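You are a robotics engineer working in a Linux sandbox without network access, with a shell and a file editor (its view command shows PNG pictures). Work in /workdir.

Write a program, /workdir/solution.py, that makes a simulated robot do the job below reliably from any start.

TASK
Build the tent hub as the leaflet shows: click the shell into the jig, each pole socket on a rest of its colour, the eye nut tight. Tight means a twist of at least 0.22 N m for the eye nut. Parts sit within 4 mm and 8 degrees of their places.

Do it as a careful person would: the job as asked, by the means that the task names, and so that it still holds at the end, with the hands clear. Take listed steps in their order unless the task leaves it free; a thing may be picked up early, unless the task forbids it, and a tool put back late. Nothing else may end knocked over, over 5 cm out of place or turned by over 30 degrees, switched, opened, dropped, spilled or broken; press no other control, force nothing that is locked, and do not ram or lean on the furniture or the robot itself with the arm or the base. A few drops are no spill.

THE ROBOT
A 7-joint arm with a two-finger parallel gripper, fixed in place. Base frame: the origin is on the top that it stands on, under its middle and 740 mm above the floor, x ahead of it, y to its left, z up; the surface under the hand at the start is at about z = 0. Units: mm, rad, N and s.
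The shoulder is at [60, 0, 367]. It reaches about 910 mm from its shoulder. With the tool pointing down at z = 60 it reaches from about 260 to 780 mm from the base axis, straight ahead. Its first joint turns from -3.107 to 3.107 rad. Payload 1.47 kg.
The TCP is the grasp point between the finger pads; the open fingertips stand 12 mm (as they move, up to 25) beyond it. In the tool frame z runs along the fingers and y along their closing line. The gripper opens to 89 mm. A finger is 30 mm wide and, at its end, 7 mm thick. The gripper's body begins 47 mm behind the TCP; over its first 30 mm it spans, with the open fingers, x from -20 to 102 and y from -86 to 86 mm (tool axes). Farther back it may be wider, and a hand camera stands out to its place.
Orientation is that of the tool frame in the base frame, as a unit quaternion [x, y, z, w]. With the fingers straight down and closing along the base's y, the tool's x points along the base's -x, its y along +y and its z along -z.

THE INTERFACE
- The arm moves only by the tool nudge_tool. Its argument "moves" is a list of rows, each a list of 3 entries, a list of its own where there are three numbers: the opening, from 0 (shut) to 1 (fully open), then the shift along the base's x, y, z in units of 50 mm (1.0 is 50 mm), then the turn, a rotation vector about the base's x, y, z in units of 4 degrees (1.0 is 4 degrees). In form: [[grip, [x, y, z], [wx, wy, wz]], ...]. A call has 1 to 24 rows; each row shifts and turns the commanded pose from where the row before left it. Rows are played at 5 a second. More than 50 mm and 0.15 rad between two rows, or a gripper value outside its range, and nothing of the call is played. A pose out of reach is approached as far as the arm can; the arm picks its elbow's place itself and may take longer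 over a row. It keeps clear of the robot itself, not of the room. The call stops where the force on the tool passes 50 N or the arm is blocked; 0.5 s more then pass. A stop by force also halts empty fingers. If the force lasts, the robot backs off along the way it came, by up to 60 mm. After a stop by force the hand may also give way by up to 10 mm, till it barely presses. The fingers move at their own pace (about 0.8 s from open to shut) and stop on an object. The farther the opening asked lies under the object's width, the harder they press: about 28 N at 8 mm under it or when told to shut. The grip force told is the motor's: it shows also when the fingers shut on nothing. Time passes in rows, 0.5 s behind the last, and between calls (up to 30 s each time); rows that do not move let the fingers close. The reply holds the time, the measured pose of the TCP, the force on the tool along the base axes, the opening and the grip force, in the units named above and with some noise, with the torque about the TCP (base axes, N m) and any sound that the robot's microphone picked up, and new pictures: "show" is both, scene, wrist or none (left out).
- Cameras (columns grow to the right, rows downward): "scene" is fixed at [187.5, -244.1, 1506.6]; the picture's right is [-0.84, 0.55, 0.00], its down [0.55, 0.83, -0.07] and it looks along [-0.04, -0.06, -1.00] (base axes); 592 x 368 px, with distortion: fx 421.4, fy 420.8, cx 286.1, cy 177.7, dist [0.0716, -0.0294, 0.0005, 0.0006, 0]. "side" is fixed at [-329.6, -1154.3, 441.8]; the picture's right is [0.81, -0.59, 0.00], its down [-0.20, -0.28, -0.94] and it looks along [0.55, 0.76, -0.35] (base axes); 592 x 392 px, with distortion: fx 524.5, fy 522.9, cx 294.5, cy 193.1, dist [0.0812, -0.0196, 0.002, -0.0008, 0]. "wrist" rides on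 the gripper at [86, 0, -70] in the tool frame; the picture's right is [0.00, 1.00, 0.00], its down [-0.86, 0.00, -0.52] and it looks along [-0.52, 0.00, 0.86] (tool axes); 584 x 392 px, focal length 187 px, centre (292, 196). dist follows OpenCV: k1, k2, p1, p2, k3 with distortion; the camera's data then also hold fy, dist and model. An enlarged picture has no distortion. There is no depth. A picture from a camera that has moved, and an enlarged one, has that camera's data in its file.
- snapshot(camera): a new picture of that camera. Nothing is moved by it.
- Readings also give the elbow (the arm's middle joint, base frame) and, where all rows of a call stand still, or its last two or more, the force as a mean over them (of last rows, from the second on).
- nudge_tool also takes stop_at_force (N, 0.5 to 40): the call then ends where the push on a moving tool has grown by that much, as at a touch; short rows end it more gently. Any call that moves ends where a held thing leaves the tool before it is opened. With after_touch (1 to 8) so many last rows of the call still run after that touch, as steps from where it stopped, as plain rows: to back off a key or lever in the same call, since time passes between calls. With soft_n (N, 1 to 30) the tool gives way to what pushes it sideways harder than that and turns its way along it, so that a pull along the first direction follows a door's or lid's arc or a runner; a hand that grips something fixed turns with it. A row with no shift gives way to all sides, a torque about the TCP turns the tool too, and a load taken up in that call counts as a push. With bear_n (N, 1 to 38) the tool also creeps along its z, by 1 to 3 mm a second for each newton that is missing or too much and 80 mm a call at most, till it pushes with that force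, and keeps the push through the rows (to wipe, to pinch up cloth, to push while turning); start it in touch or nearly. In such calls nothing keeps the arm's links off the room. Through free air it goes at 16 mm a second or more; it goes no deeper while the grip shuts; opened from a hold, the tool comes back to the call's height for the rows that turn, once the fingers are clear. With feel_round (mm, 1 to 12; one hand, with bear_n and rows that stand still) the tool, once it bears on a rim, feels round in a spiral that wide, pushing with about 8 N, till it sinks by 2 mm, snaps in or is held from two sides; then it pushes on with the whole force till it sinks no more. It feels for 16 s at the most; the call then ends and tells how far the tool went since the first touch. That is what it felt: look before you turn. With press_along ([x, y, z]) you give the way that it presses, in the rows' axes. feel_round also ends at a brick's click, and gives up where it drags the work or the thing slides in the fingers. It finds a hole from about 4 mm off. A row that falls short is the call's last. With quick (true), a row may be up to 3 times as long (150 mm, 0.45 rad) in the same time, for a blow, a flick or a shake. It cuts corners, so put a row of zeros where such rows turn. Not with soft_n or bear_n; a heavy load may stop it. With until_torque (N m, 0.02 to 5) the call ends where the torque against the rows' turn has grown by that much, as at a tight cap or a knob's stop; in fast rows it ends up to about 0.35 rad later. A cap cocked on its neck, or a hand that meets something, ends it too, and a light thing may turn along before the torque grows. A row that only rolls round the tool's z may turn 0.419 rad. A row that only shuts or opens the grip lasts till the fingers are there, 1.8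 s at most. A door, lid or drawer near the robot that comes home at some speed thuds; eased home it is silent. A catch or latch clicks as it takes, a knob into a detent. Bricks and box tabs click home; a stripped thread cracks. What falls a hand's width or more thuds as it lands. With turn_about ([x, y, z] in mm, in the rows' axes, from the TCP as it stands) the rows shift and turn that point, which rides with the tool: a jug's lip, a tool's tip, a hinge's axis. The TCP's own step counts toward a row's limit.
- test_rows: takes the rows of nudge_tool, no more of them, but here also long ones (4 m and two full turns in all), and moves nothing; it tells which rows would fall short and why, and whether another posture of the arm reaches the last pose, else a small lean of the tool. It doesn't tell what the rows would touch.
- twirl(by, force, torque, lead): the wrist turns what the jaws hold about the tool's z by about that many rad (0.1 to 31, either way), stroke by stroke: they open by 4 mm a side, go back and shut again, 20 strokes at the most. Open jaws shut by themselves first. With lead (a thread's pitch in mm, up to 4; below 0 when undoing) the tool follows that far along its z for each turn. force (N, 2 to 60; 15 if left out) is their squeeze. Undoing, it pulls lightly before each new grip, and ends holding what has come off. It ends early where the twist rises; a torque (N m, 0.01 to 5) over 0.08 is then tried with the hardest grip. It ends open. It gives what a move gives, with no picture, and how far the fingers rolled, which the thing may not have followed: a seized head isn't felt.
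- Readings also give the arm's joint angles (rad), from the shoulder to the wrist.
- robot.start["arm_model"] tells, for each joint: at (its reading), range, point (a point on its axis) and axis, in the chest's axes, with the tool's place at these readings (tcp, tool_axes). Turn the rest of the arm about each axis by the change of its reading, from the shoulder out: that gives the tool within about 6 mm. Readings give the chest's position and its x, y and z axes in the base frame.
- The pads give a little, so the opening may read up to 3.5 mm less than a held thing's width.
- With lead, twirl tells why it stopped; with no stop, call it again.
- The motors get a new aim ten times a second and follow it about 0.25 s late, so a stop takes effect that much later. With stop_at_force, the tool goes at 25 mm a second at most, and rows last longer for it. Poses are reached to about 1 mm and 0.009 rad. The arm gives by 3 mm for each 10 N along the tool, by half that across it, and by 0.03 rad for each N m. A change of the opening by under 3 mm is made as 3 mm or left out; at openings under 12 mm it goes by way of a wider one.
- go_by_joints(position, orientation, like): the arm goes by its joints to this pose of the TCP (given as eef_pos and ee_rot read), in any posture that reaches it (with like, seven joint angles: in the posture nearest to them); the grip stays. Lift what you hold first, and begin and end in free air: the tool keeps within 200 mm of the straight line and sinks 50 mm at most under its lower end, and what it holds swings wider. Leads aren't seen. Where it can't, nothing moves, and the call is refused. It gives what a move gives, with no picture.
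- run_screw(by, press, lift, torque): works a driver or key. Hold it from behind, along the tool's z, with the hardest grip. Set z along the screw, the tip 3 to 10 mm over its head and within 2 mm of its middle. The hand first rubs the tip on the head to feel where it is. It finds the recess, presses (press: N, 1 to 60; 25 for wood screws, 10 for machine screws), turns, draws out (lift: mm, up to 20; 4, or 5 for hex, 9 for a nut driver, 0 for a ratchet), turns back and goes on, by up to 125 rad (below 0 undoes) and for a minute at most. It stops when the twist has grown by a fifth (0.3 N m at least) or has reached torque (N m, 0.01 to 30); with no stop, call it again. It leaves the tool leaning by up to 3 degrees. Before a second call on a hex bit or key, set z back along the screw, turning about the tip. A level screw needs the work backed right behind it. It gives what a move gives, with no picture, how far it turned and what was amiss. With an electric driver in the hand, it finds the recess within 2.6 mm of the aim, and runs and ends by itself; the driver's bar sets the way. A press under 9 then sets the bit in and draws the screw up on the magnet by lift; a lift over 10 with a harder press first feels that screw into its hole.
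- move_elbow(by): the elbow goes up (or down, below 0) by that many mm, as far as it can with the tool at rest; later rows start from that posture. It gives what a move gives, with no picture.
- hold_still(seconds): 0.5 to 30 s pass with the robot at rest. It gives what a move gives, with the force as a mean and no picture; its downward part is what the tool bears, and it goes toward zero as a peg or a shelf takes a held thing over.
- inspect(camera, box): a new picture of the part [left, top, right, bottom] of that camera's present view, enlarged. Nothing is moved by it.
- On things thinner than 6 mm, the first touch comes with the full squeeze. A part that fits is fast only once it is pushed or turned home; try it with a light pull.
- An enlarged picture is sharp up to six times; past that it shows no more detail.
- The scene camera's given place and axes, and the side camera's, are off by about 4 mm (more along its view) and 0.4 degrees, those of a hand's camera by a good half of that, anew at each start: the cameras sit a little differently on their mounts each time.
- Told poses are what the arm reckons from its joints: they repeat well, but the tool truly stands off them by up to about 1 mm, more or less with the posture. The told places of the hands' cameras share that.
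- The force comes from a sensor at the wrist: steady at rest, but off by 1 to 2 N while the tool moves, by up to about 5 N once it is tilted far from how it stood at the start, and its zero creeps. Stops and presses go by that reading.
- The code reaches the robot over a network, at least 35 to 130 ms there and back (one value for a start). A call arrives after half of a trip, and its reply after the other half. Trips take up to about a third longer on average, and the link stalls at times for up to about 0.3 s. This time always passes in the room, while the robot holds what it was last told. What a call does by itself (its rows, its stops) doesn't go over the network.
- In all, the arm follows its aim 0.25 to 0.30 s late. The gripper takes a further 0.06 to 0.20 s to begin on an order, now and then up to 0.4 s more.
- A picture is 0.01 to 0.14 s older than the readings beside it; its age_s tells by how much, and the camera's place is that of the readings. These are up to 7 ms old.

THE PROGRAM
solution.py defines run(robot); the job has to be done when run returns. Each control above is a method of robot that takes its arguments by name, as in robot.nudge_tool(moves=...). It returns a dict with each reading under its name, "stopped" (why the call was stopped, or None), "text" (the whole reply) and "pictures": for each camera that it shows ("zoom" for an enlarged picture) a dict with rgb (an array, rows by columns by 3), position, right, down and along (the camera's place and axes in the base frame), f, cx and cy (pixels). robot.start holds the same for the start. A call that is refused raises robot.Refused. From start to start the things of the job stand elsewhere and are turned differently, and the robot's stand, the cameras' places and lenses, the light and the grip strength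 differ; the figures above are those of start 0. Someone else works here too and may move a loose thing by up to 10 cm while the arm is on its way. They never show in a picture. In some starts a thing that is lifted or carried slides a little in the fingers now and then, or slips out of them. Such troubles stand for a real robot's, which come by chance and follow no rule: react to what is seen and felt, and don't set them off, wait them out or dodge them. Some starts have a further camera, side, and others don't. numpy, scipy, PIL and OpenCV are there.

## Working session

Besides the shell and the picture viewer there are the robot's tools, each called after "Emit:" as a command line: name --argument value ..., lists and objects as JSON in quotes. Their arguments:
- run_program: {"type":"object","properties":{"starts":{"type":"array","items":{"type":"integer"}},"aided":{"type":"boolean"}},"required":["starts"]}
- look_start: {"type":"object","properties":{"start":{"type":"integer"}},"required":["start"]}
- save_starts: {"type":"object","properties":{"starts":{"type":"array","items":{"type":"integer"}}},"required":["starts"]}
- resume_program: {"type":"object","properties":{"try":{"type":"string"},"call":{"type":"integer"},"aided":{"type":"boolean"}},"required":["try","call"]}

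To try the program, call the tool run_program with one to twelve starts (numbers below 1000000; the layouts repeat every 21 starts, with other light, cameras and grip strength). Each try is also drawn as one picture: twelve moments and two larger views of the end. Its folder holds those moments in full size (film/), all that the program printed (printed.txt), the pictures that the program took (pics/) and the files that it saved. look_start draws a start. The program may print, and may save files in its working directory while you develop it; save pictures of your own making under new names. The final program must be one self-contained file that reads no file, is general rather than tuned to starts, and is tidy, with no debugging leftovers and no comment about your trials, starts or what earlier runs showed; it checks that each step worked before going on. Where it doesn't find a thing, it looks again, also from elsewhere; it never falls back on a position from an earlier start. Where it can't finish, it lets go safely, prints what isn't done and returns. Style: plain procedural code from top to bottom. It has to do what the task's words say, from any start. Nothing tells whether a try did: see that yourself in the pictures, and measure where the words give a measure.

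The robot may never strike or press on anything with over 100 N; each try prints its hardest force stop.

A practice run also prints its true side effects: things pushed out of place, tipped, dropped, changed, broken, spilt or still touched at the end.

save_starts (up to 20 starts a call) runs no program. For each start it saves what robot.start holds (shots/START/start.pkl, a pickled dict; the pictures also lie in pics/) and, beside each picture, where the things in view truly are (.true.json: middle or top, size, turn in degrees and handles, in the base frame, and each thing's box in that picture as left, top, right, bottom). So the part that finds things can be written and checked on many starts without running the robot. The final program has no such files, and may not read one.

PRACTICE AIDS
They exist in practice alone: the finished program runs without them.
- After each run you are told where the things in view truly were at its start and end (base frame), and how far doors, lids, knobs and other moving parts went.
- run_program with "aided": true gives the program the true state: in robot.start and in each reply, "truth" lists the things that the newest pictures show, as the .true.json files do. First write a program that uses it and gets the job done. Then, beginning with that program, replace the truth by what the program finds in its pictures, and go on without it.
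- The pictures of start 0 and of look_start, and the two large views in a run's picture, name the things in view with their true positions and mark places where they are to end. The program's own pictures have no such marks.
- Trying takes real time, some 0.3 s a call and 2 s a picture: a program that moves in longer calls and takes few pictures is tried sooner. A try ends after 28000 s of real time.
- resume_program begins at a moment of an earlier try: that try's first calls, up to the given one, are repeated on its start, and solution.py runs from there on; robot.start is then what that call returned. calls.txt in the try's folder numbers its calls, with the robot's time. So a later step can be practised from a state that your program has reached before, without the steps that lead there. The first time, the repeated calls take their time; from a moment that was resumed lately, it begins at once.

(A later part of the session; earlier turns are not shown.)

```bash
cd /workdir/dev; cat p7_task.py p8_run.py
```

```text
# ---------------------------------------------------------------- handling the parts

PITCH = 1.25
THREAD = 8.2
TWIST = 0.33
GIVE = 0.2
# How high over its place a part is lined up, just before it can meet anything.
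ENTRY = {'shell': 17, 'buffer ring': 51, 'red socket': 24, 'blue socket': 24, 'cover': 42, 'washer': 24, 'eye nut': 18}


def holding():
    return state['held'] is not None and abs(state['width'] - state['held_width']) < 5 and state['reply']['grasp_force'] > 3


def grasp(robot, thing):
    """Shut the fingers on the part between them, gently on rubber. Tells whether it is there."""
    width, height, _ = GRIPS[kind_of(thing)]
    set_opening(robot, width - 4 if thing['name'] == 'buffer ring' else 0)
    part = inv(state['tool']) @ thing['pose']
    part[1, 3] -= put(part, height * Z)[1]
    state.update(held=thing, held_width=width, grip=inv(part))
    if not holding():
        state['held'] = None
    return holding()


def found_seated(thing):
    """Mark a part that needs no push or twist as seated, if it lies in one of its seats."""
    if thing['name'] not in ('shell', 'eye nut'):
        for pose in seats_for(thing['name']):
            if alike(thing['pose'], pose):
                thing.update(pose=pose, seated=True)
    return 'seated' in thing


def pick(robot, thing, errand):
    """Go over a part, look at it closely and take it. Tells whether it is in the hand."""
    seen = False
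    for _ in range(5):
        _, pose, joints, opening = plan_pick(thing, errand)
        if pose is None:
            return False
        hover = moved(pose, HOVER * Z)
        shift, turn = gap(state['tool'], hover)
        state['opening'] = opening
        if seen and np.linalg.norm(shift) < 45 and np.linalg.norm(turn) < 0.5:
            break
        if travel(robot, hover, joints):
            stay(robot)
            seen = examine(robot, thing)
            if not seen or found_seated(thing):
                return False
    else:
        return False
    move(robot, [hover])
    if abs(state['width'] - opening) > 1.5:
        stay(robot)
    if move(robot, [moved(pose, 20 * Z)], 10, stop_at_force=6) and not lift(robot, pose[2, 3] - state['tool'][2, 3], step=3, stop_at_force=5):
        lift(robot, 1)
    if state['tool'][2, 3] < pose[2, 3] + 4 and grasp(robot, thing):
        lift(robot, 35, step=10)
        return True
    set_opening(robot, opening)
    lift(robot, HOVER)
    return False


def let_go(robot):
    """Open the fingers and draw them up, noting where the part was left."""
    state['held']['pose'] = state['tool'] @ inv(state['grip'])
    state['held'] = None
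    set_opening(robot, state['held_width'] + 8)
    lift(robot, HOVER, step=12)


def hover_for(target):
    """The tool's pose with the held part over its target, but drawn away from the robot's stand where that is near."""
    part = moved(target, HOVER * Z)
    room = depth(MODELS['stand']['shape'], put(part, corners_of(state['held']['name']))).min()
    return moved(part, max(20 - room, 0) * outward(part[:3, 3])) @ state['grip']


def carry(robot, errand):
    """Bring the held part over its target and measure it there. Gives the target, or None."""
    targets, looked = targets_for(state['held'], errand), False
    for _ in range(5):
        wrist, weight = (-2.6, 4) if (state['held']['name'], errand) == ('eye nut', 'seat') else (state['joints'][6], 0.5)
        choices = set_down_choices(state['held_width'], state['grip'], targets)
        if not choices or not holding():
            return None
        _, target, joints = min(choices, key=lambda choice: choice[0] + weight * abs(choice[2][6] - wrist))
        hover = hover_for(target)
        shift, turn = gap(state['tool'], hover)
        if looked and np.linalg.norm(shift) < 25 and np.linalg.norm(turn) < 0.3:
            return target
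        looked = travel(robot, hover, joints) and holding()
        if looked:
            examine_held(robot)
    return None


def height_over(target):
    return (state['tool'] @ inv(state['grip']) - target)[2, 3]


def set_down(robot, target, entry):
    """Line the held part up at the entry height and lower it till it touches."""
    above = moved(target @ state['grip'], entry * Z)
    move(robot, [hover_for(target)])
    if move(robot, [above], 10, stop_at_force=8):
        settle(robot, above, target[:3, 3] + entry * Z)
        lift(robot, -entry - 3, step=2.2, stop_at_force=4)


def put_on_table(robot, errand):
    """Stand the held part up, or lay it down, on a free spot."""
    for _ in range(3):
        target = carry(robot, errand)
        if target is None:
            return
        set_down(robot, target, 12)
        if holding() and height_over(target) < 5:
            thing = state['held']
            let_go(robot)
            axis = thing['pose'][:3, 2]
            if errand == 'stand':
                thing['pose'] = moved(thing['pose'], -thing['pose'][2, 3] * Z, np.cross(axis, Z))
            thing['shifted'] = True
            return


def push(robot, thing):
    """Slide a part into the open with the shut fingers. Tells whether that could be tried."""
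    for seen in (False, True):
        plan = plan_push(thing)
        state['opening'] = 0
        if plan is None or not travel(robot, moved(plan[0], HOVER * Z), plan[1]):
            return False
        stay(robot)
        if not seen and not examine(robot, thing):
            return False
    first, _, last = plan
    way = (last - first)[:3, 3]
    if not move(robot, [first], 3, stop_at_force=4):
        lift(robot, -1.3)
    move(robot, [moved(state['aim'], way)], 4, stop_at_force=8)
    thing['pose'] = moved(thing['pose'], 0.7 * (state['tool'] - first)[:3, 3] * [1, 1, 0])
    move(robot, [moved(state['aim'], 3 * (Z - unit(way)))])
    lift(robot, HOVER, step=12)
    return True


def is_fast(robot):
    """Try the held part with a light pull."""
    rest = state['tool']
    move(robot, [moved(rest, 2.2 * Z)], 1)
    if state['tool'][2, 3] > rest[2, 3] + 0.7 or not holding():
        return False
    return move(robot, [rest])


def click_in(robot):
    """Press the shell home, giving way to the side, till it snaps in. Tells whether it holds."""
    for _ in range(20):
        move(robot, [moved(state['aim'], GIVE * state['force'] * [1, 1, 0] - 1.5 * Z)])
        if state['clicked'] or state['force'][2] > 36:
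            break
    return is_fast(robot)


def wind(robot, angle, swing, **options):
    """Turn the gripped nut down its thread, giving way to what pushes the hand. Tells whether it ran freely."""
    count = int(np.ceil(angle / 0.8))
    for _ in range(count):
        give = GIVE * np.clip(state['force'] - 1.5 * Z, -4, 4)
        turn = -angle / count * Z
        if not move(robot, [moved(state['aim'], give + PITCH * turn / 2 / np.pi, turn)], swing=swing, **options):
            return False
    return True


def start_thread(robot):
    """Turn the nut, lightly pressed on the stud. Tells whether the thread has caught."""
    lift(robot, -1)
    wind(robot, 2.2 - state['joints'][6], 0.14, until_torque=0.15)
    return is_fast(robot)


def goes_home(robot, target):
    """Get the held part, which touches near its seat, to stay there. Tells whether that worked."""
    name = state['held']['name']
    if name == 'eye nut':
        if height_over(target) < 4:
            return False
        state['grip'] = frame((height_over(target) - THREAD) * Z) @ state['grip']
        return start_thread(robot)
    if 'socket' in name:
        return -4 < height_over(target) < 7
    slack = 6.5 if name == 'shell' else 3
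    if height_over(target) > slack:
        stay(robot, 2, bear_n=8, feel_round=3, press_along=[0, 0, -1])
        state['aim'] = moved(state['tool'], -2 * GIVE * state['force'])
        move(robot, [state['tool']])
    return height_over(target) < slack and holding() and (name != 'shell' or click_in(robot))


def regrip_nut(robot, axis):
    """Let go of the nut on the stud, turn the hand back by half a turn and grip it anew."""
    width, height, below = GRIPS['standing nut']
    set_opening(robot, 52)
    pose = frame(axis + (height - below + fingertip(width)) * Z, (heading(state['tool'][:3, 1]) - np.pi / 2) * Z) @ frame(turn=np.pi * Y)
    move(robot, [moved(pose, turn=turn * Z) for turn in np.linspace(0, np.pi, 4)], swing=0.14)
    set_opening(robot, 0)
    if abs(state['width'] - width) > 3:
        raise RuntimeError('the eye nut could not be gripped on the stud')


def tighten(robot, axis):
    """Run the started nut down in half turns and twist it tight. The axis is given by the middle of
    the nut's lower face; gives that point at the end."""
    for _ in range(24):
        if state['joints'][6] > 0.4:
            regrip_nut(robot, axis)
        before, first, zero = state['tool'], state['joints'][6], state['reply']['torque'][2]
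        if wind(robot, np.pi if first < -0.5 else 2.2 - first, 0.066, until_torque=0.1):
            if first < -0.5:
                axis[:2] = (before + state['tool'])[:2, 3] / 2
        else:
            for _ in range(30):
                if state['reply']['torque'][2] - zero < TWIST:
                    wind(robot, 0.02, 0.02)
        axis[2] -= PITCH * (state['joints'][6] - first) / 2 / np.pi
        if state['reply']['torque'][2] - zero >= TWIST:
            return axis
    raise RuntimeError('the eye nut does not get tight')


def seat(robot):
    """Put the held part in its place on the jig and let go."""
    thing, name = state['held'], state['held']['name']
    for _ in range(3):
        target = carry(robot, 'seat')
        if target is None:
            return
        set_down(robot, target, ENTRY[name])
        if holding() and goes_home(robot, target):
            break
        move(robot, [moved(state['aim'], max(ENTRY[name] - height_over(target), 0) * Z), hover_for(target)], 10)
    else:
        return
    if name == 'eye nut':
        state['held'] = None
        end = tighten(robot, (state['tool'] @ inv(state['grip']))[:3, 3])
        holds = state['clicked'] or click_in(robot)
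        set_opening(robot, 52)
        lift(robot, HOVER, step=12)
        if not holds:
            raise RuntimeError('the shell has come loose from the jig')
        if abs(end[2] - target[2, 3]) > 3.5:
            raise RuntimeError('the eye nut has jammed before its seat')
    else:
        let_go(robot)
    state['aim'] = state['tool']
    if name == 'shell':
        jig_pose()[:2, 3] = target[:2, 3] = (target[:2, 3] + thing['pose'][:2, 3]) / 2
    if name == 'buffer ring':
        target = seats_for(name)[0]
    if name in ('shell', 'eye nut') or in_place(robot, thing, target):
        thing.update(pose=target, seated=True)


def next_errand(loose):
    """The loose part that is easiest to go on with, and what to do with it."""
    plans = []
    for thing in loose:
        errand = 'stand' if kind_of(thing) == 'eye nut' else 'seat'
        plans.append((plan_pick(thing, errand)[0], thing, errand))
    cost, thing, errand = min(plans, key=lambda plan: plan[0])
    if cost < 14 or np.isfinite(cost) and thing.get('shifted'):
        return thing, errand
    shift, other = min(((plan_pick(t, 'shift')[0], t) for t in loose), key=lambda plan: plan[0])
    if np.isfinite(shift):
        return other, 'shift'
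    return thing, errand if np.isfinite(cost) else 'push'


def handle(robot, thing, errand):
    """Do one errand with a part. A part that slips away or can't be got at is forgotten, to be looked for anew."""
    if errand == 'push':
        if not push(robot, thing):
            forget(thing)
    elif pick(robot, thing, errand):
        if errand == 'seat':
            seat(robot)
        if holding():
            put_on_table(robot, 'shift' if errand == 'seat' else errand)
        if holding():
            raise RuntimeError(f"the {thing['name']} could not be set down")
        if state['held']:
            thing['pose'], state['held'] = state['tool'] @ inv(state['grip']), None
            forget(thing)


def mount(robot, name):
    """Bring all parts of one kind into their places."""
    fruitless = 0
    for _ in range(12 + 4 * PARTS[name][0]):
        loose = [t for t in things_named(name) if 'seated' not in t]
        if name in missing() and not (fruitless and loose):
            seek(robot, name, fruitless)
            fruitless = fruitless + 1 if name in missing() else 0
            if fruitless == 3:
                raise RuntimeError(f'the {name} was not found')
        elif loose:
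            handle(robot, *next_errand(loose))
        else:
            return
    raise RuntimeError(f'the {name} could not be fitted')


def sockets_stay(robot):
    """Look at all sockets once more from above. One that has left its seat is forgotten."""
    doubtful = things_named('red socket') + things_named('blue socket')
    state['opening'] = 89
    for spin in (0, 90, -90, 45):
        if doubtful and travel(robot, station(jig_pose()[:3, 3] + 150 * Z, spin, 12)):
            stay(robot)
            doubtful = [thing for thing in doubtful if not in_place(robot, thing, thing['pose'])]
    for thing in doubtful:
        forget(thing)
    return not doubtful


def mount_sockets(robot):
    for _ in range(3):
        mount(robot, 'red socket')
        mount(robot, 'blue socket')
        if sockets_stay(robot):
            return
    raise RuntimeError('the sockets do not stay in their seats')


def begin(robot):
    start, wrist = robot.start, robot.start['pictures']['wrist']
    state.clear()
    state.update(bias=np.zeros(3), clicked=False)
    note(start)
    state['bias'] = wrist['position'] - put(state['tool'], WRIST_CAMERA)
    note(start)
    state.update(arm=start['arm_model'], chest=frame(start['chest position']), aim=state['tool'], opening=89.0,
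                 held=None, refused=[], doubted=[], lost={}, table=[], things=[dict(name='stand', pose=np.eye(4))],
                 cameras=start['pictures'], fix={camera: np.eye(4) for camera in start['pictures']},
                 mount=inv(state['tool']) @ axes_of(wrist), surveyed=False)


def withdraw(robot):
    """Set down what is still held and raise the hand clear of the work."""
    if holding() and 'seated' not in state['held']:
        put_on_table(robot, 'shift')
    if holding():
        lift(robot, -state['tool'][2, 3], step=5, stop_at_force=4)
        let_go(robot)
    lift(robot, max(220 - state['tool'][2, 3], 0))


def run(robot):
    begin(robot)
    steps = ['shell', 'buffer ring', 'sockets', 'cover', 'washer', 'eye nut']
    try:
        learn_room(robot)
        survey(robot, PARTS)
        while steps:
            if steps[0] == 'sockets':
                mount_sockets(robot)
            else:
                mount(robot, steps[0])
            steps.pop(0)
        print('The tent hub is built and the eye nut is tight.')
    except (RuntimeError, robot.Refused) as trouble:
        print(f"Stopped: {trouble}. Not done: {', '.join(steps)}.")
    withdraw(robot)
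```

```bash
cd /workdir/dev; cat p4_plan.py p5_move.py
```

```text
# ---------------------------------------------------------------- the arm's reach and the room around it

SHOULDER = np.array([60.0, 0, 0])
HOVER = 58
state = {}


def frames(places, turns):
    poses = np.tile(np.eye(4), (len(turns), 1, 1))
    poses[:, :3, :3] = Rotation.from_rotvec(turns).as_matrix()
    poses[:, :3, 3] = places
    return poses


def put_all(poses, points):
    return points @ poses[:, :3, :3].transpose(0, 2, 1) + poses[:, None, :3, 3]


def arm_at(joints):
    """For rows of joint angles: the tool's pose, and a point on each joint's axis and its direction."""
    arm, pose, points, axes = state['arm'], np.tile(state['chest'], (len(joints), 1, 1)), [], []
    for angles, at, point, axis in zip(joints.T, arm['at'], arm['point'], arm['axis']):
        points.append(pose[:, :3, :3] @ point + pose[:, :3, 3])
        axes.append(pose[:, :3, :3] @ axis)
        pose = pose @ frames(point, np.outer(angles - at, axis)) @ frame(-np.array(point))
    tool = frame(arm['tcp'], Rotation.from_matrix(np.transpose(arm['tool_axes'])).as_rotvec())
    return pose @ tool, np.stack(points, 1), np.stack(axes, 1)


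def postures(poses, seeds=None):
    """Joint angles for tool poses, and a cost for each: high near the limits, infinite out of reach."""
    low, high = np.transpose(state['arm']['range'])
    joints = np.zeros((len(poses), 7)) + ([0, 0.4, 0, 2.1, 0, 0.6, 0] if seeds is None else seeds)
    if seeds is None:
        joints[:, 0] = heading((poses[:, :3, 3] - 200 * poses[:, :3, 2] - SHOULDER).T)
        joints[:, 6] = np.angle(np.exp(1j * (joints[:, 0] - heading(poses[:, :3, 1].T) - np.pi / 2)))
    for turn in range(30):
        tool, points, axes = arm_at(joints)
        error = np.hstack([(poses[:, :3, 3] - tool[:, :3, 3]) / 300,
                           Rotation.from_matrix(poses[:, :3, :3] @ tool[:, :3, :3].transpose(0, 2, 1)).as_rotvec()])
        slopes = np.dstack([np.cross(axes, tool[:, None, :3, 3] - points) / 300, axes])
        square = slopes.transpose(0, 2, 1) @ slopes
        pull = -joints * [0, 0, 0.2, 0, 0.2, 0, 0] * (turn < 20 and seeds is None)
        rest = error[..., None] - slopes.transpose(0, 2, 1) @ pull[..., None]
        step = pull + (slopes @ np.linalg.solve(square + 0.002 * np.eye(6), rest))[..., 0]
        joints = np.clip(joints + step / np.maximum(np.abs(step).max(1, keepdims=True) / 0.4, 1), low + 0.08, high - 0.08)
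    strain = np.column_stack([-0.6 - joints[:, 1], 0.9 - joints[:, 3], joints[:, 3] - 2.75, np.abs(joints[:, 4]) - 1,
                              np.abs(joints[:, 2]) - 0.35, 0.3 * (np.abs(joints[:, 6]) - 1.6),
                              8 * (0.1 - np.linalg.eigvalsh(square)[:, 0].clip(0) ** 0.5)])
    return joints, np.where(np.abs(error).max(1) < 0.002, ((strain.clip(0) / 0.3) ** 2).sum(1), np.inf)


def room_near(centre, cell, things):
    """For each of some heights, a map of the level distance to whatever stands higher."""
    origin = centre[:2] - 256 * cell
    solids = [put(t['pose'], s['corners']) for t in things for s in MODELS[t['name']]['shape']]
    solids = [c for c in solids if np.all(c[:, :2].max(0) > origin) and np.all(c[:, :2].min(0) < origin + 512 * cell)]
    levels = np.unique([0, *range(20, 280, 30), *(np.ceil(c[:, 2].max() * 2 - 0.01) / 2 for c in solids)]).clip(0)
    maps = [np.zeros((512, 512), np.float32)]
    for level in levels:
        free = np.ones((512, 512), np.uint8)
        for corners in solids:
            above = corners[:, 2] > level + 0.01
            if above.any():
                high, low = corners[above, None], corners[~above]
                cut = low + (level - low[:, 2:]) / (high[..., 2:] - low[:, 2:]) * (high - low)
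                points = np.vstack([corners[above], cut.reshape(-1, 3)])[:, :2]
                cv2.fillConvexPoly(free, cv2.convexHull(np.int32(np.round((points - origin) / cell))), 0)
        maps.append(cv2.distanceTransform(free, cv2.DIST_L2, 3).clip(0, 999) * cell)
    return dict(origin=origin, cell=cell, levels=levels, maps=np.array(maps))


def clearance(room, points, margins):
    """For each row of points, the least room to the side beyond their margins (below 0: blocked)."""
    column, row = np.moveaxis(np.round((points[..., :2] - room['origin']) / room['cell']).astype(int).clip(0, 511), -1, 0)
    return (room['maps'][np.searchsorted(room['levels'], points[..., 2] - margins), row, column] - margins).min(-1)


def hand_clearance(room, poses, width, spare=0):
    points = []
    for s in hand_shape(width):
        points += [np.linspace(a, b, 10) for a, b in s['lines']]
        points += [(s['corners'] + s['corners'][:, None]).reshape(-1, 3) / 2]
    points = np.unique(np.vstack(points).round(1), axis=0)
    margins = 1 + spare + 0.07 * (fingertip(width) - points[:, 2])
    return clearance(room, put_all(poses, points), margins)


def arm_clearance(joints):
    """The room between the forearm or wrist and the table, the leaflet or what stands on the jig."""
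    points = arm_at(joints)[1]
    points = np.concatenate([np.linspace(points[:, a], points[:, b], 7, axis=1) for a, b in ((3, 5), (5, 6))], axis=1)
    room = points[..., 2] - 25
    for thing in state['things']:
        if thing['name'] in ('leaflet', 'shell'):
            room = np.minimum(room, depth(MODELS[thing['name']]['shape'], put(inv(thing['pose']), points)))
    return room.min(1) - 70


def outward(place):
    return unit((place - SHOULDER) * [1, 1, 0])


def radius(places):
    return np.linalg.norm((places - SHOULDER)[..., :2], axis=-1)


def things_named(name):
    return [t for t in state['things'] if t['name'] == name]


def others(thing):
    return [t for t in state['things'] if t is not thing]


def close_to(poses, pose, angle, distance):
    return np.abs((poses - pose)[:, :3] / [angle, angle, angle, distance]).max((1, 2)) < 1


def rated(poses, costs, room, width):
    """Tool poses that are clear and in reach, as (cost, index, joints), the cheapest first."""
    free = hand_clearance(room, poses, width)
    costs = costs + np.where(free < 0, np.inf, 3 / (1 + free.clip(0) / 1.5))
    for refused in state['refused']:
        costs[close_to(poses, refused, 0.15, 70)] = np.inf
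    keep = np.flatnonzero(np.isfinite(costs))
    if not len(keep):
        return []
    joints, strain = postures(poses[keep])
    strain = np.maximum(strain, postures(poses[keep] + (frame(HOVER * Z) - np.eye(4)), joints)[1])
    costs = costs[keep] + strain + np.where(arm_clearance(joints) < 0, np.inf, 0)
    return [(costs[i], keep[i], joints[i]) for i in np.argsort(costs) if np.isfinite(costs[i])]


def legs_between(ends, angles, bend):
    """Poses and joint angles from one end to the other, bent outward by so much, and so close together
    that the tool keeps its height between them."""
    bow = np.abs(arm_at(angles.mean(0)[None])[0][0] - ends.mean(0))[:3, 3] @ [0.15, 0.15, 1]
    angles = np.linspace(*angles, max(int(np.sqrt(bow / 35)) + 2, 4 if bend else 2))
    poses = arm_at(angles)[0]
    poses[:, 2, 3] = np.linspace(*ends[:, 2, 3], len(poses))
    poses[:, :3, 3] += bend * np.sin(np.linspace(0, np.pi, len(poses)))[:, None] * outward(poses[:, :3, 3])
    poses[[0, -1]] = ends
    return poses, *postures(poses, angles)


def way_out(pose, height, out, low):
    """The corners of a way from the pose up to the height and, if it is near the robot, so far outward.
    With low, the outward part comes first."""
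    up, away = max(height - pose[2, 3], 0) * Z, out * (radius(pose[:3, 3]) < 320) * outward(pose[:3, 3])
    return np.array([pose, moved(pose, away if low else up), moved(pose, up + away)])


def route(goal, joints, load):
    """A low way to the goal: straight up, across in legs that the joints run, and straight down. Gives the
    poses of these three parts, or None. The load is points in the tool's axes."""
    start, things = state['tool'], others(state['held'])
    room, open_room = (room_near((start[:3, 3] + goal[:3, 3]) / 2, 4, some)
                       for some in (things, [t for t in things if t['name'] != 'stand']))
    near = radius(np.array([start[:3, 3], goal[:3, 3]])).min() < 320
    exits = [(0, 0), (70, 0), (130, 0), (70, 1), (130, 1)] if near else [(0, 0)]
    options = product((0, 15, 30, 45, 60, 80, 100, 125, 150, 180, 220, 270, 330), exits, (0, -90, 70, -190))
    for rise, (out, low), bend in sorted(options, key=lambda option: option[0] + 0.2 * option[1][0] + 0.6 * abs(option[2])):
        ways = np.array([way_out(pose, min(start[2, 3], goal[2, 3]) + rise, out, low) for pose in (start, goal)])
        straight = np.linspace(ways[:, :2], ways[:, 1:], 12)
        slides = np.vstack(straight[:, :, 1 - low])
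        if min(hand_clearance(room, slides, state['width'], -3).min(), clearance(open_room, put_all(slides, load), 5).min(),
               depth(MODELS['stand']['shape'], put_all(straight.reshape(-1, 4, 4)[2:], load)).min() - 3) < 0:
            continue
        angles, costs = postures(np.vstack([ways[:, 2], ways[:, 1]]), [state['joints'], joints] * 2)
        if np.isinf(costs[1::2]).any() or np.isinf(costs[::2]).any() and np.abs(ways[0, 2] - start).max() > 1:
            continue
        poses, angles, costs = legs_between(ways[:, 2], angles[:2], bend)
        path = np.vstack([np.linspace(a, b, 30) for a, b in zip(angles, angles[1:])])
        across = arm_at(path)[0]
        if np.isfinite(costs[1:]).all() and min(hand_clearance(room, across, state['width'], 10).min(), arm_clearance(path).min(),
                                                clearance(room, put_all(across, load), 14).min()) > 0:
            return ways[0, 1:], list(zip(poses[1:], angles[1:])), ways[1, 1::-1]
    return None


# ---------------------------------------------------------------- choosing grips and places

# Width between the pads, height of the grip on the part, and how far below that the fingers may reach.
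GRIPS = {'shell': (13.8, 42, 9), 'buffer ring': (36, 13, 4.5), 'cover': (38, 12, 6), 'washer': (29.8, 5.5, 4),
         'red socket': (17.8, 9, 7), 'blue socket': (17.8, 9, 7), 'eye nut': (38.8, 32, 5.8), 'standing nut': (8, 32, 11)}


def kind_of(thing):
    return 'standing nut' if thing['name'] == 'eye nut' and thing['pose'][2, 2] > 0.9 else thing['name']


def grip_at(point, closing, pitch, width, opening, below):
    """The tool's pose with the pads' lowest corner so far below the point, and a cost for how little
    of the pads bears on the part."""
    down = unit(np.cross(closing, np.cross(-Z, closing)))
    along = np.cos(pitch) * down + np.sin(pitch) * np.cross(closing, down)
    side = np.cross(closing, along)
    below -= (opening / 2 + 7) * abs(closing[2])
    inset = min(15.5, below / (2 * abs(side[2]) + 1e-6))
    deep = (below - inset * abs(side[2])) / max(-along[2], 0.1)
    pose = np.eye(4)
    pose[:3] = np.column_stack([side, closing, along,
                                point + np.sign(side[2]) * (15.5 - inset) * side - (fingertip(width) - deep) * along])
    return pose, (12 / deep + 6 / inset + 3 * (1 + along[2]) if deep > 1.8 else np.inf)


def grips_on(thing, opening):
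    """All the ways to take a part where it lies: tool poses and their costs."""
    name, pose = kind_of(thing), thing['pose']
    width, height, below = GRIPS[name]
    pitches = np.arange(-42, 43, 7) * DEG
    if 'socket' in name:
        level = unit(np.cross(pose[:3, 2], Z))
        grips = [(put(pose, at * Z), side * put(frame(turn=roll * DEG * pose[:3, 2]), level), pitch, 0.1 * abs(at - 6))
                 for at in (-8, -1, 5, 10, 22, 34, 45) for side in (-1, 1) for roll in (-10, -5, 0, 5, 10) for pitch in pitches]
    elif name == 'eye nut':
        grips = [(put(pose, height * Z), side * pose[:3, 0], pitch, 0) for side in (-1, 1) for pitch in np.arange(-64, 65, 4) * DEG]
    elif name == 'standing nut':
        grips = [(put(pose, height * Z), side * pose[:3, 1], pitch, 3 * abs(pitch)) for side in (-1, 1) for pitch in pitches]
    else:
        grips = [(put(pose, height * Z), pose[:3, :3] @ way, pitch, 0) for way in around(np.arange(36) * 10 * DEG) for pitch in pitches]
    poses, costs = zip(*(grip_at(*grip[:3], width, opening, below) for grip in grips))
    return np.array(poses), np.array(costs) + [grip[3] for grip in grips]


def seats_for(name):
    """The poses in which the part is in its place on the jig."""
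    jig = things_named('jig')[0]['pose']
    if 'socket' not in name:
        return [jig @ frame({'shell': 4.2, 'buffer ring': 18.2, 'cover': 36.2, 'washer': 53.7, 'eye nut': 61.4}[name] * Z)]
    seats = [jig @ frame(turn=angle * Z) @ frame([69, 0, 26], 91.5 * DEG * Y)
             for angle, colour in zip(SIXTHS, state['rests']) if colour == name]
    return [seat for seat in seats if all(np.linalg.norm((t['pose'] - seat)[:3, 3]) > 20
                                          for t in state['things'] if t.get('seated'))]


def spun(poses, step):
    return np.array([pose @ frame(turn=angle * DEG * Z) for pose in poses for angle in range(0, 360, step)])


def free_spots(thing):
    """Places on the table, between the jig and where parts have lain, that have room around them."""
    jig = things_named('jig')[0]['pose'][:3, 3]
    spots = np.array([(jig + share * (place - jig)) * [1, 1, 0] for place in state['table'] for share in (1, 0.8, 0.6)])
    room = room_near(jig, 4, others(thing))
    free = clearance(room, spots[:, None] + 2 * Z, 0)
    cost = np.abs(radius(spots) - 490) / 60 + 150 / (free - MODELS[thing['name']]['size']).clip(1)
    return spots[np.argsort(cost)[:6]]


def targets_for(thing, errand):
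    """The part's poses for an errand, their costs and the room around them. The errand is to 'seat' it,
    to 'stand' it up on the table or to 'shift' it to a free spot."""
    name = thing['name']
    if errand == 'seat':
        poses = spun(seats_for(name), {'shell': 60, 'red socket': 5, 'blue socket': 5}.get(name, 15))
        poses[:, 2, 3] += 8.5 * (name == 'buffer ring')
        return poses, np.zeros(len(poses)), room_near(poses[:, :3, 3].mean(0), 1, others(thing))
    attitudes = [(resting_pose(thing), 0)]
    if errand == 'stand':
        attitudes = [(frame(12 * abs(np.sin(lean)) * Z, lean * X), 12 * abs(lean)) for lean in np.arange(-12, 13, 6) * DEG]
    poses, costs = map(np.array, zip(*[(frame(spot, turn * DEG * Z) @ attitude, cost + 0.3 * rank)
                                       for rank, spot in enumerate(free_spots(thing))
                                       for attitude, cost in attitudes for turn in range(0, 360, 20)]))
    if kind_of(thing) == 'eye nut' and errand == 'shift':
        pointing = (poses[:, :3, 2] * outward(poses[:, :3, 3])).sum(1)
        costs += 20 * (1 - np.abs(pointing)) + np.abs(radius(poses[:, :3, 3]) - 520 + 90 * pointing) / 40
    return poses, costs, room_near(poses[:, :3, 3].mean(0), 2.5, others(thing))


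def resting_pose(thing):
    """The part as it would rest on the table at the origin, with the same side up."""
    lying = MODELS[thing['name']]['lying']
    up = thing['pose'][2, :3]
    if kind_of(thing) == 'standing nut':
        return np.eye(4)
    if 'socket' in thing['name']:
        return lying @ frame(turn=(np.pi - heading(up)) * Z)
    return lying @ frame(turn=np.pi * Z * (up @ lying[2, :3] < 0))


def set_down_choices(width, grip, targets):
    """Where the part, held with the tool at this pose in its own axes, can be let go:
    (cost, its pose, joint angles), the best first."""
    poses, costs, room = targets
    tools = poses @ grip
    keep = np.flatnonzero((tools[:, 2, 2] < -0.3) & (np.abs(tools[:, 2, 1]) < 0.35))
    costs = costs + 6 * (1 + tools[:, 2, 2]) + 30 * tools[:, 2, 1] ** 2
    return [(cost, poses[keep[i]], joints) for cost, i, joints in rated(tools[keep], costs[keep], room, width + 7)]


def plan_pick(thing, errand):
    """The best grip on the part with which the errand can be done: (cost, tool pose, joint angles, opening)."""
    name, picks = kind_of(thing), []
    room, targets = room_near(thing['pose'][:3, 3], 1, others(thing)), targets_for(thing, errand)
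    for extra, penalty in ((12, 0), (6.5, 1.5)):
        opening = GRIPS[name][0] + extra
        poses, costs = grips_on(thing, opening)
        costs -= 1.5 * close_to(poses, moved(state['tool'], -HOVER * Z), 0.28, 25)
        picks += [(cost + penalty, poses[i], joints, opening) for cost, i, joints in rated(poses, costs, room, opening)]
    best, tried = (np.inf, None, None, None), []
    for cost, pose, joints, opening in sorted(picks, key=lambda pick: pick[0]):
        grip = inv(thing['pose']) @ pose
        kind = grip[:3, 1:].ravel() if name == 'eye nut' else grip[2, [0, 2, 3]]
        if cost + 0.5 > best[0]:
            break
        if not any(np.abs(kind - other).max() < 0.03 for other in tried):
            tried.append(kind)
            choices = set_down_choices(GRIPS[name][0], grip, targets)
            if choices and cost + 0.5 * choices[0][0] < best[0]:
                best = (cost + 0.5 * choices[0][0], pose, joints, opening)
    return best


def plan_push(thing):
    """A way to slide a part that can't be gripped into the open with the shut fingers:
    (the tool's first pose, its joint angles, its last pose), or None."""
    name, pose = thing['name'], thing['pose']
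    middle, core = middle_of(name, pose), put(pose, MODELS[name]['painted'])
    room, full_room = (room_near(middle, 1, things) for things in (others(thing), state['things']))
    fixed_room = room_near(middle, 1, [t for t in others(thing) if t['name'] not in GRIPS or t.get('seated')])
    turns = np.array([0, 8, -8, 180, 188, 172] if 'socket' in name else range(0, 360, 15)) * DEG
    ways = []
    for way in around(heading(pose[:3, 2]) + turns):
        track = core + np.linspace(5, 55, 8)[:, None, None] * way
        if clearance(fixed_room, track, 2).min() > 0:
            end = middle + 55 * way
            ways.append((150 / (clearance(room, track[-1] * [1, 1, 0] + 4 * Z, 0) + 15)
                         + max(radius(end) - 650, 250 - radius(end), 0) / 15, way))
    corners = put(pose, corners_of(name))
    behind = [(height, back) for height in corners[:, 2].min() + np.array([3, 10, 14]) for back in (14, 24, 34) if height < middle[2] + 9]
    on_top = [(corners[:, 2].max() - 3, -ahead - MODELS[name]['size']) for ahead in (0, 5, 10)]
    for touches, obstacles in ((behind, full_room), (on_top, room)):
        options = []
        for (cost, way), quarter, lean, (height, back) in product(sorted(ways, key=lambda option: option[0])[:5], range(4),
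                                                                  (0, -18, 18, -36, 36), touches):
            rear = middle + way * ((corners - middle) @ way).min()
            tool = (frame(turn=lean * DEG * np.cross(Z, outward(middle))) @ frame(turn=(heading(way) + quarter * np.pi / 2) * Z)
                    @ frame(turn=np.pi * X))
            tips = put(tool, [(x, y, fingertip(0)) for x in (-15.5, 15.5) for y in (-7, 7)])
            tool[:3, 3] = (rear - back * way - tips.mean(0)) * [1, 1, 0] + (height - tips[:, 2].min()) * Z
            options.append((tool, moved(tool, (max(back, 0) + 45) * way),
                            cost + abs(lean) / 15 + height / 10 + abs(back) / 20 - quarter % 2 / 2))
        if not options:
            continue
        firsts, lasts, costs = map(np.array, zip(*options))
        for share in (0.33, 0.67, 1):
            costs[hand_clearance(fixed_room, firsts + share * (lasts - firsts), 0) < 0] = np.inf
        for _, i, joints in rated(firsts, costs, obstacles, 0):
            if np.isfinite(postures(lasts[i:i + 1], joints)[1][0]):
                return firsts[i], joints, lasts[i]
    return None


# ---------------------------------------------------------------- moving and looking

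WRIST_CAMERA = (85.7, 0, -69.8)


def note(reply):
    tool = frame(reply['eef_pos'] + state['bias'], Rotation.from_quat(reply['ee_rot']).as_rotvec())
    heard = reply['text'].partition('heard:')[2]
    state.update(reply=reply, tool=tool, joints=np.array(reply['joint angles']), width=reply['gripper_width'],
                 force=np.array(reply['contact_force']), clicked='snap' in heard or state['clicked'] and 'pop' not in heard)
    if reply['stopped']:
        state['aim'] = tool
    return reply


def move(robot, poses, step=30, swing=0.12, **options):
    """Go through the poses in straight rows. Tells whether the arm got through unstopped."""
    rows = []
    for pose in poses:
        shift, turn = gap(state['aim'], pose)
        count = int(np.ceil(max(np.linalg.norm(shift) / step, np.linalg.norm(turn) / swing) - 1e-3))
        places = np.linspace(state['aim'][:3, 3], pose[:3, 3], count + 1).round(1)  # the arm takes steps of 0.1 mm
        rows += [[state['opening'] / 89, (way / 50).tolist(), (turn / count / 4 / DEG).tolist()] for way in np.diff(places, axis=0)]
        state['aim'] = pose
    return not any(note(robot.nudge_tool(moves=rows[i:i + 24], **options))['stopped'] for i in range(0, len(rows), 24))


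def stay(robot, count=1, **options):
    return note(robot.nudge_tool(moves=[[state['opening'] / 89, [0, 0, 0], [0, 0, 0]]] * count, **options))


def set_opening(robot, opening):
    state['opening'] = float(np.clip(opening, 0, 89))
    stay(robot)


def lift(robot, height, **options):
    return move(robot, [moved(state['aim'], height * Z)], **options)


def settle(robot, pose, point):
    """Correct small lags of the joints, so that the point, which rides with the tool, is over its place."""
    local = put(inv(pose), point)
    for _ in range(3):
        miss = point - put(state['tool'], local)
        if np.hypot(*miss[:2]) < 0.5 or not move(robot, [moved(state['aim'], 0.6 * miss * [1, 1, 0])]):
            return


def travel(robot, goal, joints=None):
    """Go to the goal round everything that is known. Tells whether the tool got there."""
    held = state['held']
    load = put(inv(state['grip']), corners_of(held['name'])) if held else np.zeros((1, 3))
    way = route(goal, postures(goal[None])[0][0] if joints is None else joints, load)
    if way is None:
        state['refused'].append(goal)
        return False
    up, legs, down = way
    if np.abs(up[-1] - state['tool']).max() > 2 and not move(robot, up):
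        return False
    for pose, angles in legs:
        try:
            note(robot.go_by_joints(position=(pose[:3, 3] - state['bias']).tolist(), like=angles.tolist(),
                                    orientation=Rotation.from_matrix(pose[:3, :3]).as_quat().tolist()))
        except robot.Refused:
            state['refused'].append(goal)
            return False
        if state['reply']['stopped']:
            return False
        state['aim'] = pose
    return move(robot, down)


def camera_view(camera):
    """Where a camera is now, as a view without a picture."""
    picture = state['cameras'][camera]
    pose = state['tool'] @ state['mount'] if camera == 'wrist' else axes_of(picture)
    return dict(pose=pose @ state['fix'][camera], f=picture['f'], centre=np.array([picture['cx'], picture['cy']]),
                size=np.array(picture['rgb'].shape[1::-1]), screens=[])


def take(robot, camera, centre, zoom):
    """An enlarged view round a pixel of the camera."""
    size = camera_view(camera)['size']
    half = size / 2 / np.clip(zoom, 1, 6)
    centre = np.clip(centre, half, size - half)
    picture = robot.inspect(camera=camera, box=np.round([*(centre - half), *(centre + half)]).tolist())['pictures']['zoom']
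    screens = [(MODELS[t['name']]['shape'], t['pose']) for t in things_named('leaflet') + things_named('stand')]
    return view_of(picture, axes_of(picture) @ state['fix'][camera], screens + [(hand_shape(state['width'])[1:], state['tool'])])


def look(robot, points, margin, camera='wrist'):
    """A view that holds the points and a margin round them."""
    whole = camera_view(camera)
    pixels = project(whole, points)
    span = np.ptp(pixels, axis=0) + 2 * margin / pixel_size(whole, points.mean(0))
    return take(robot, camera, (pixels.min(0) + pixels.max(0)) / 2, (whole['size'] / span).min())
```

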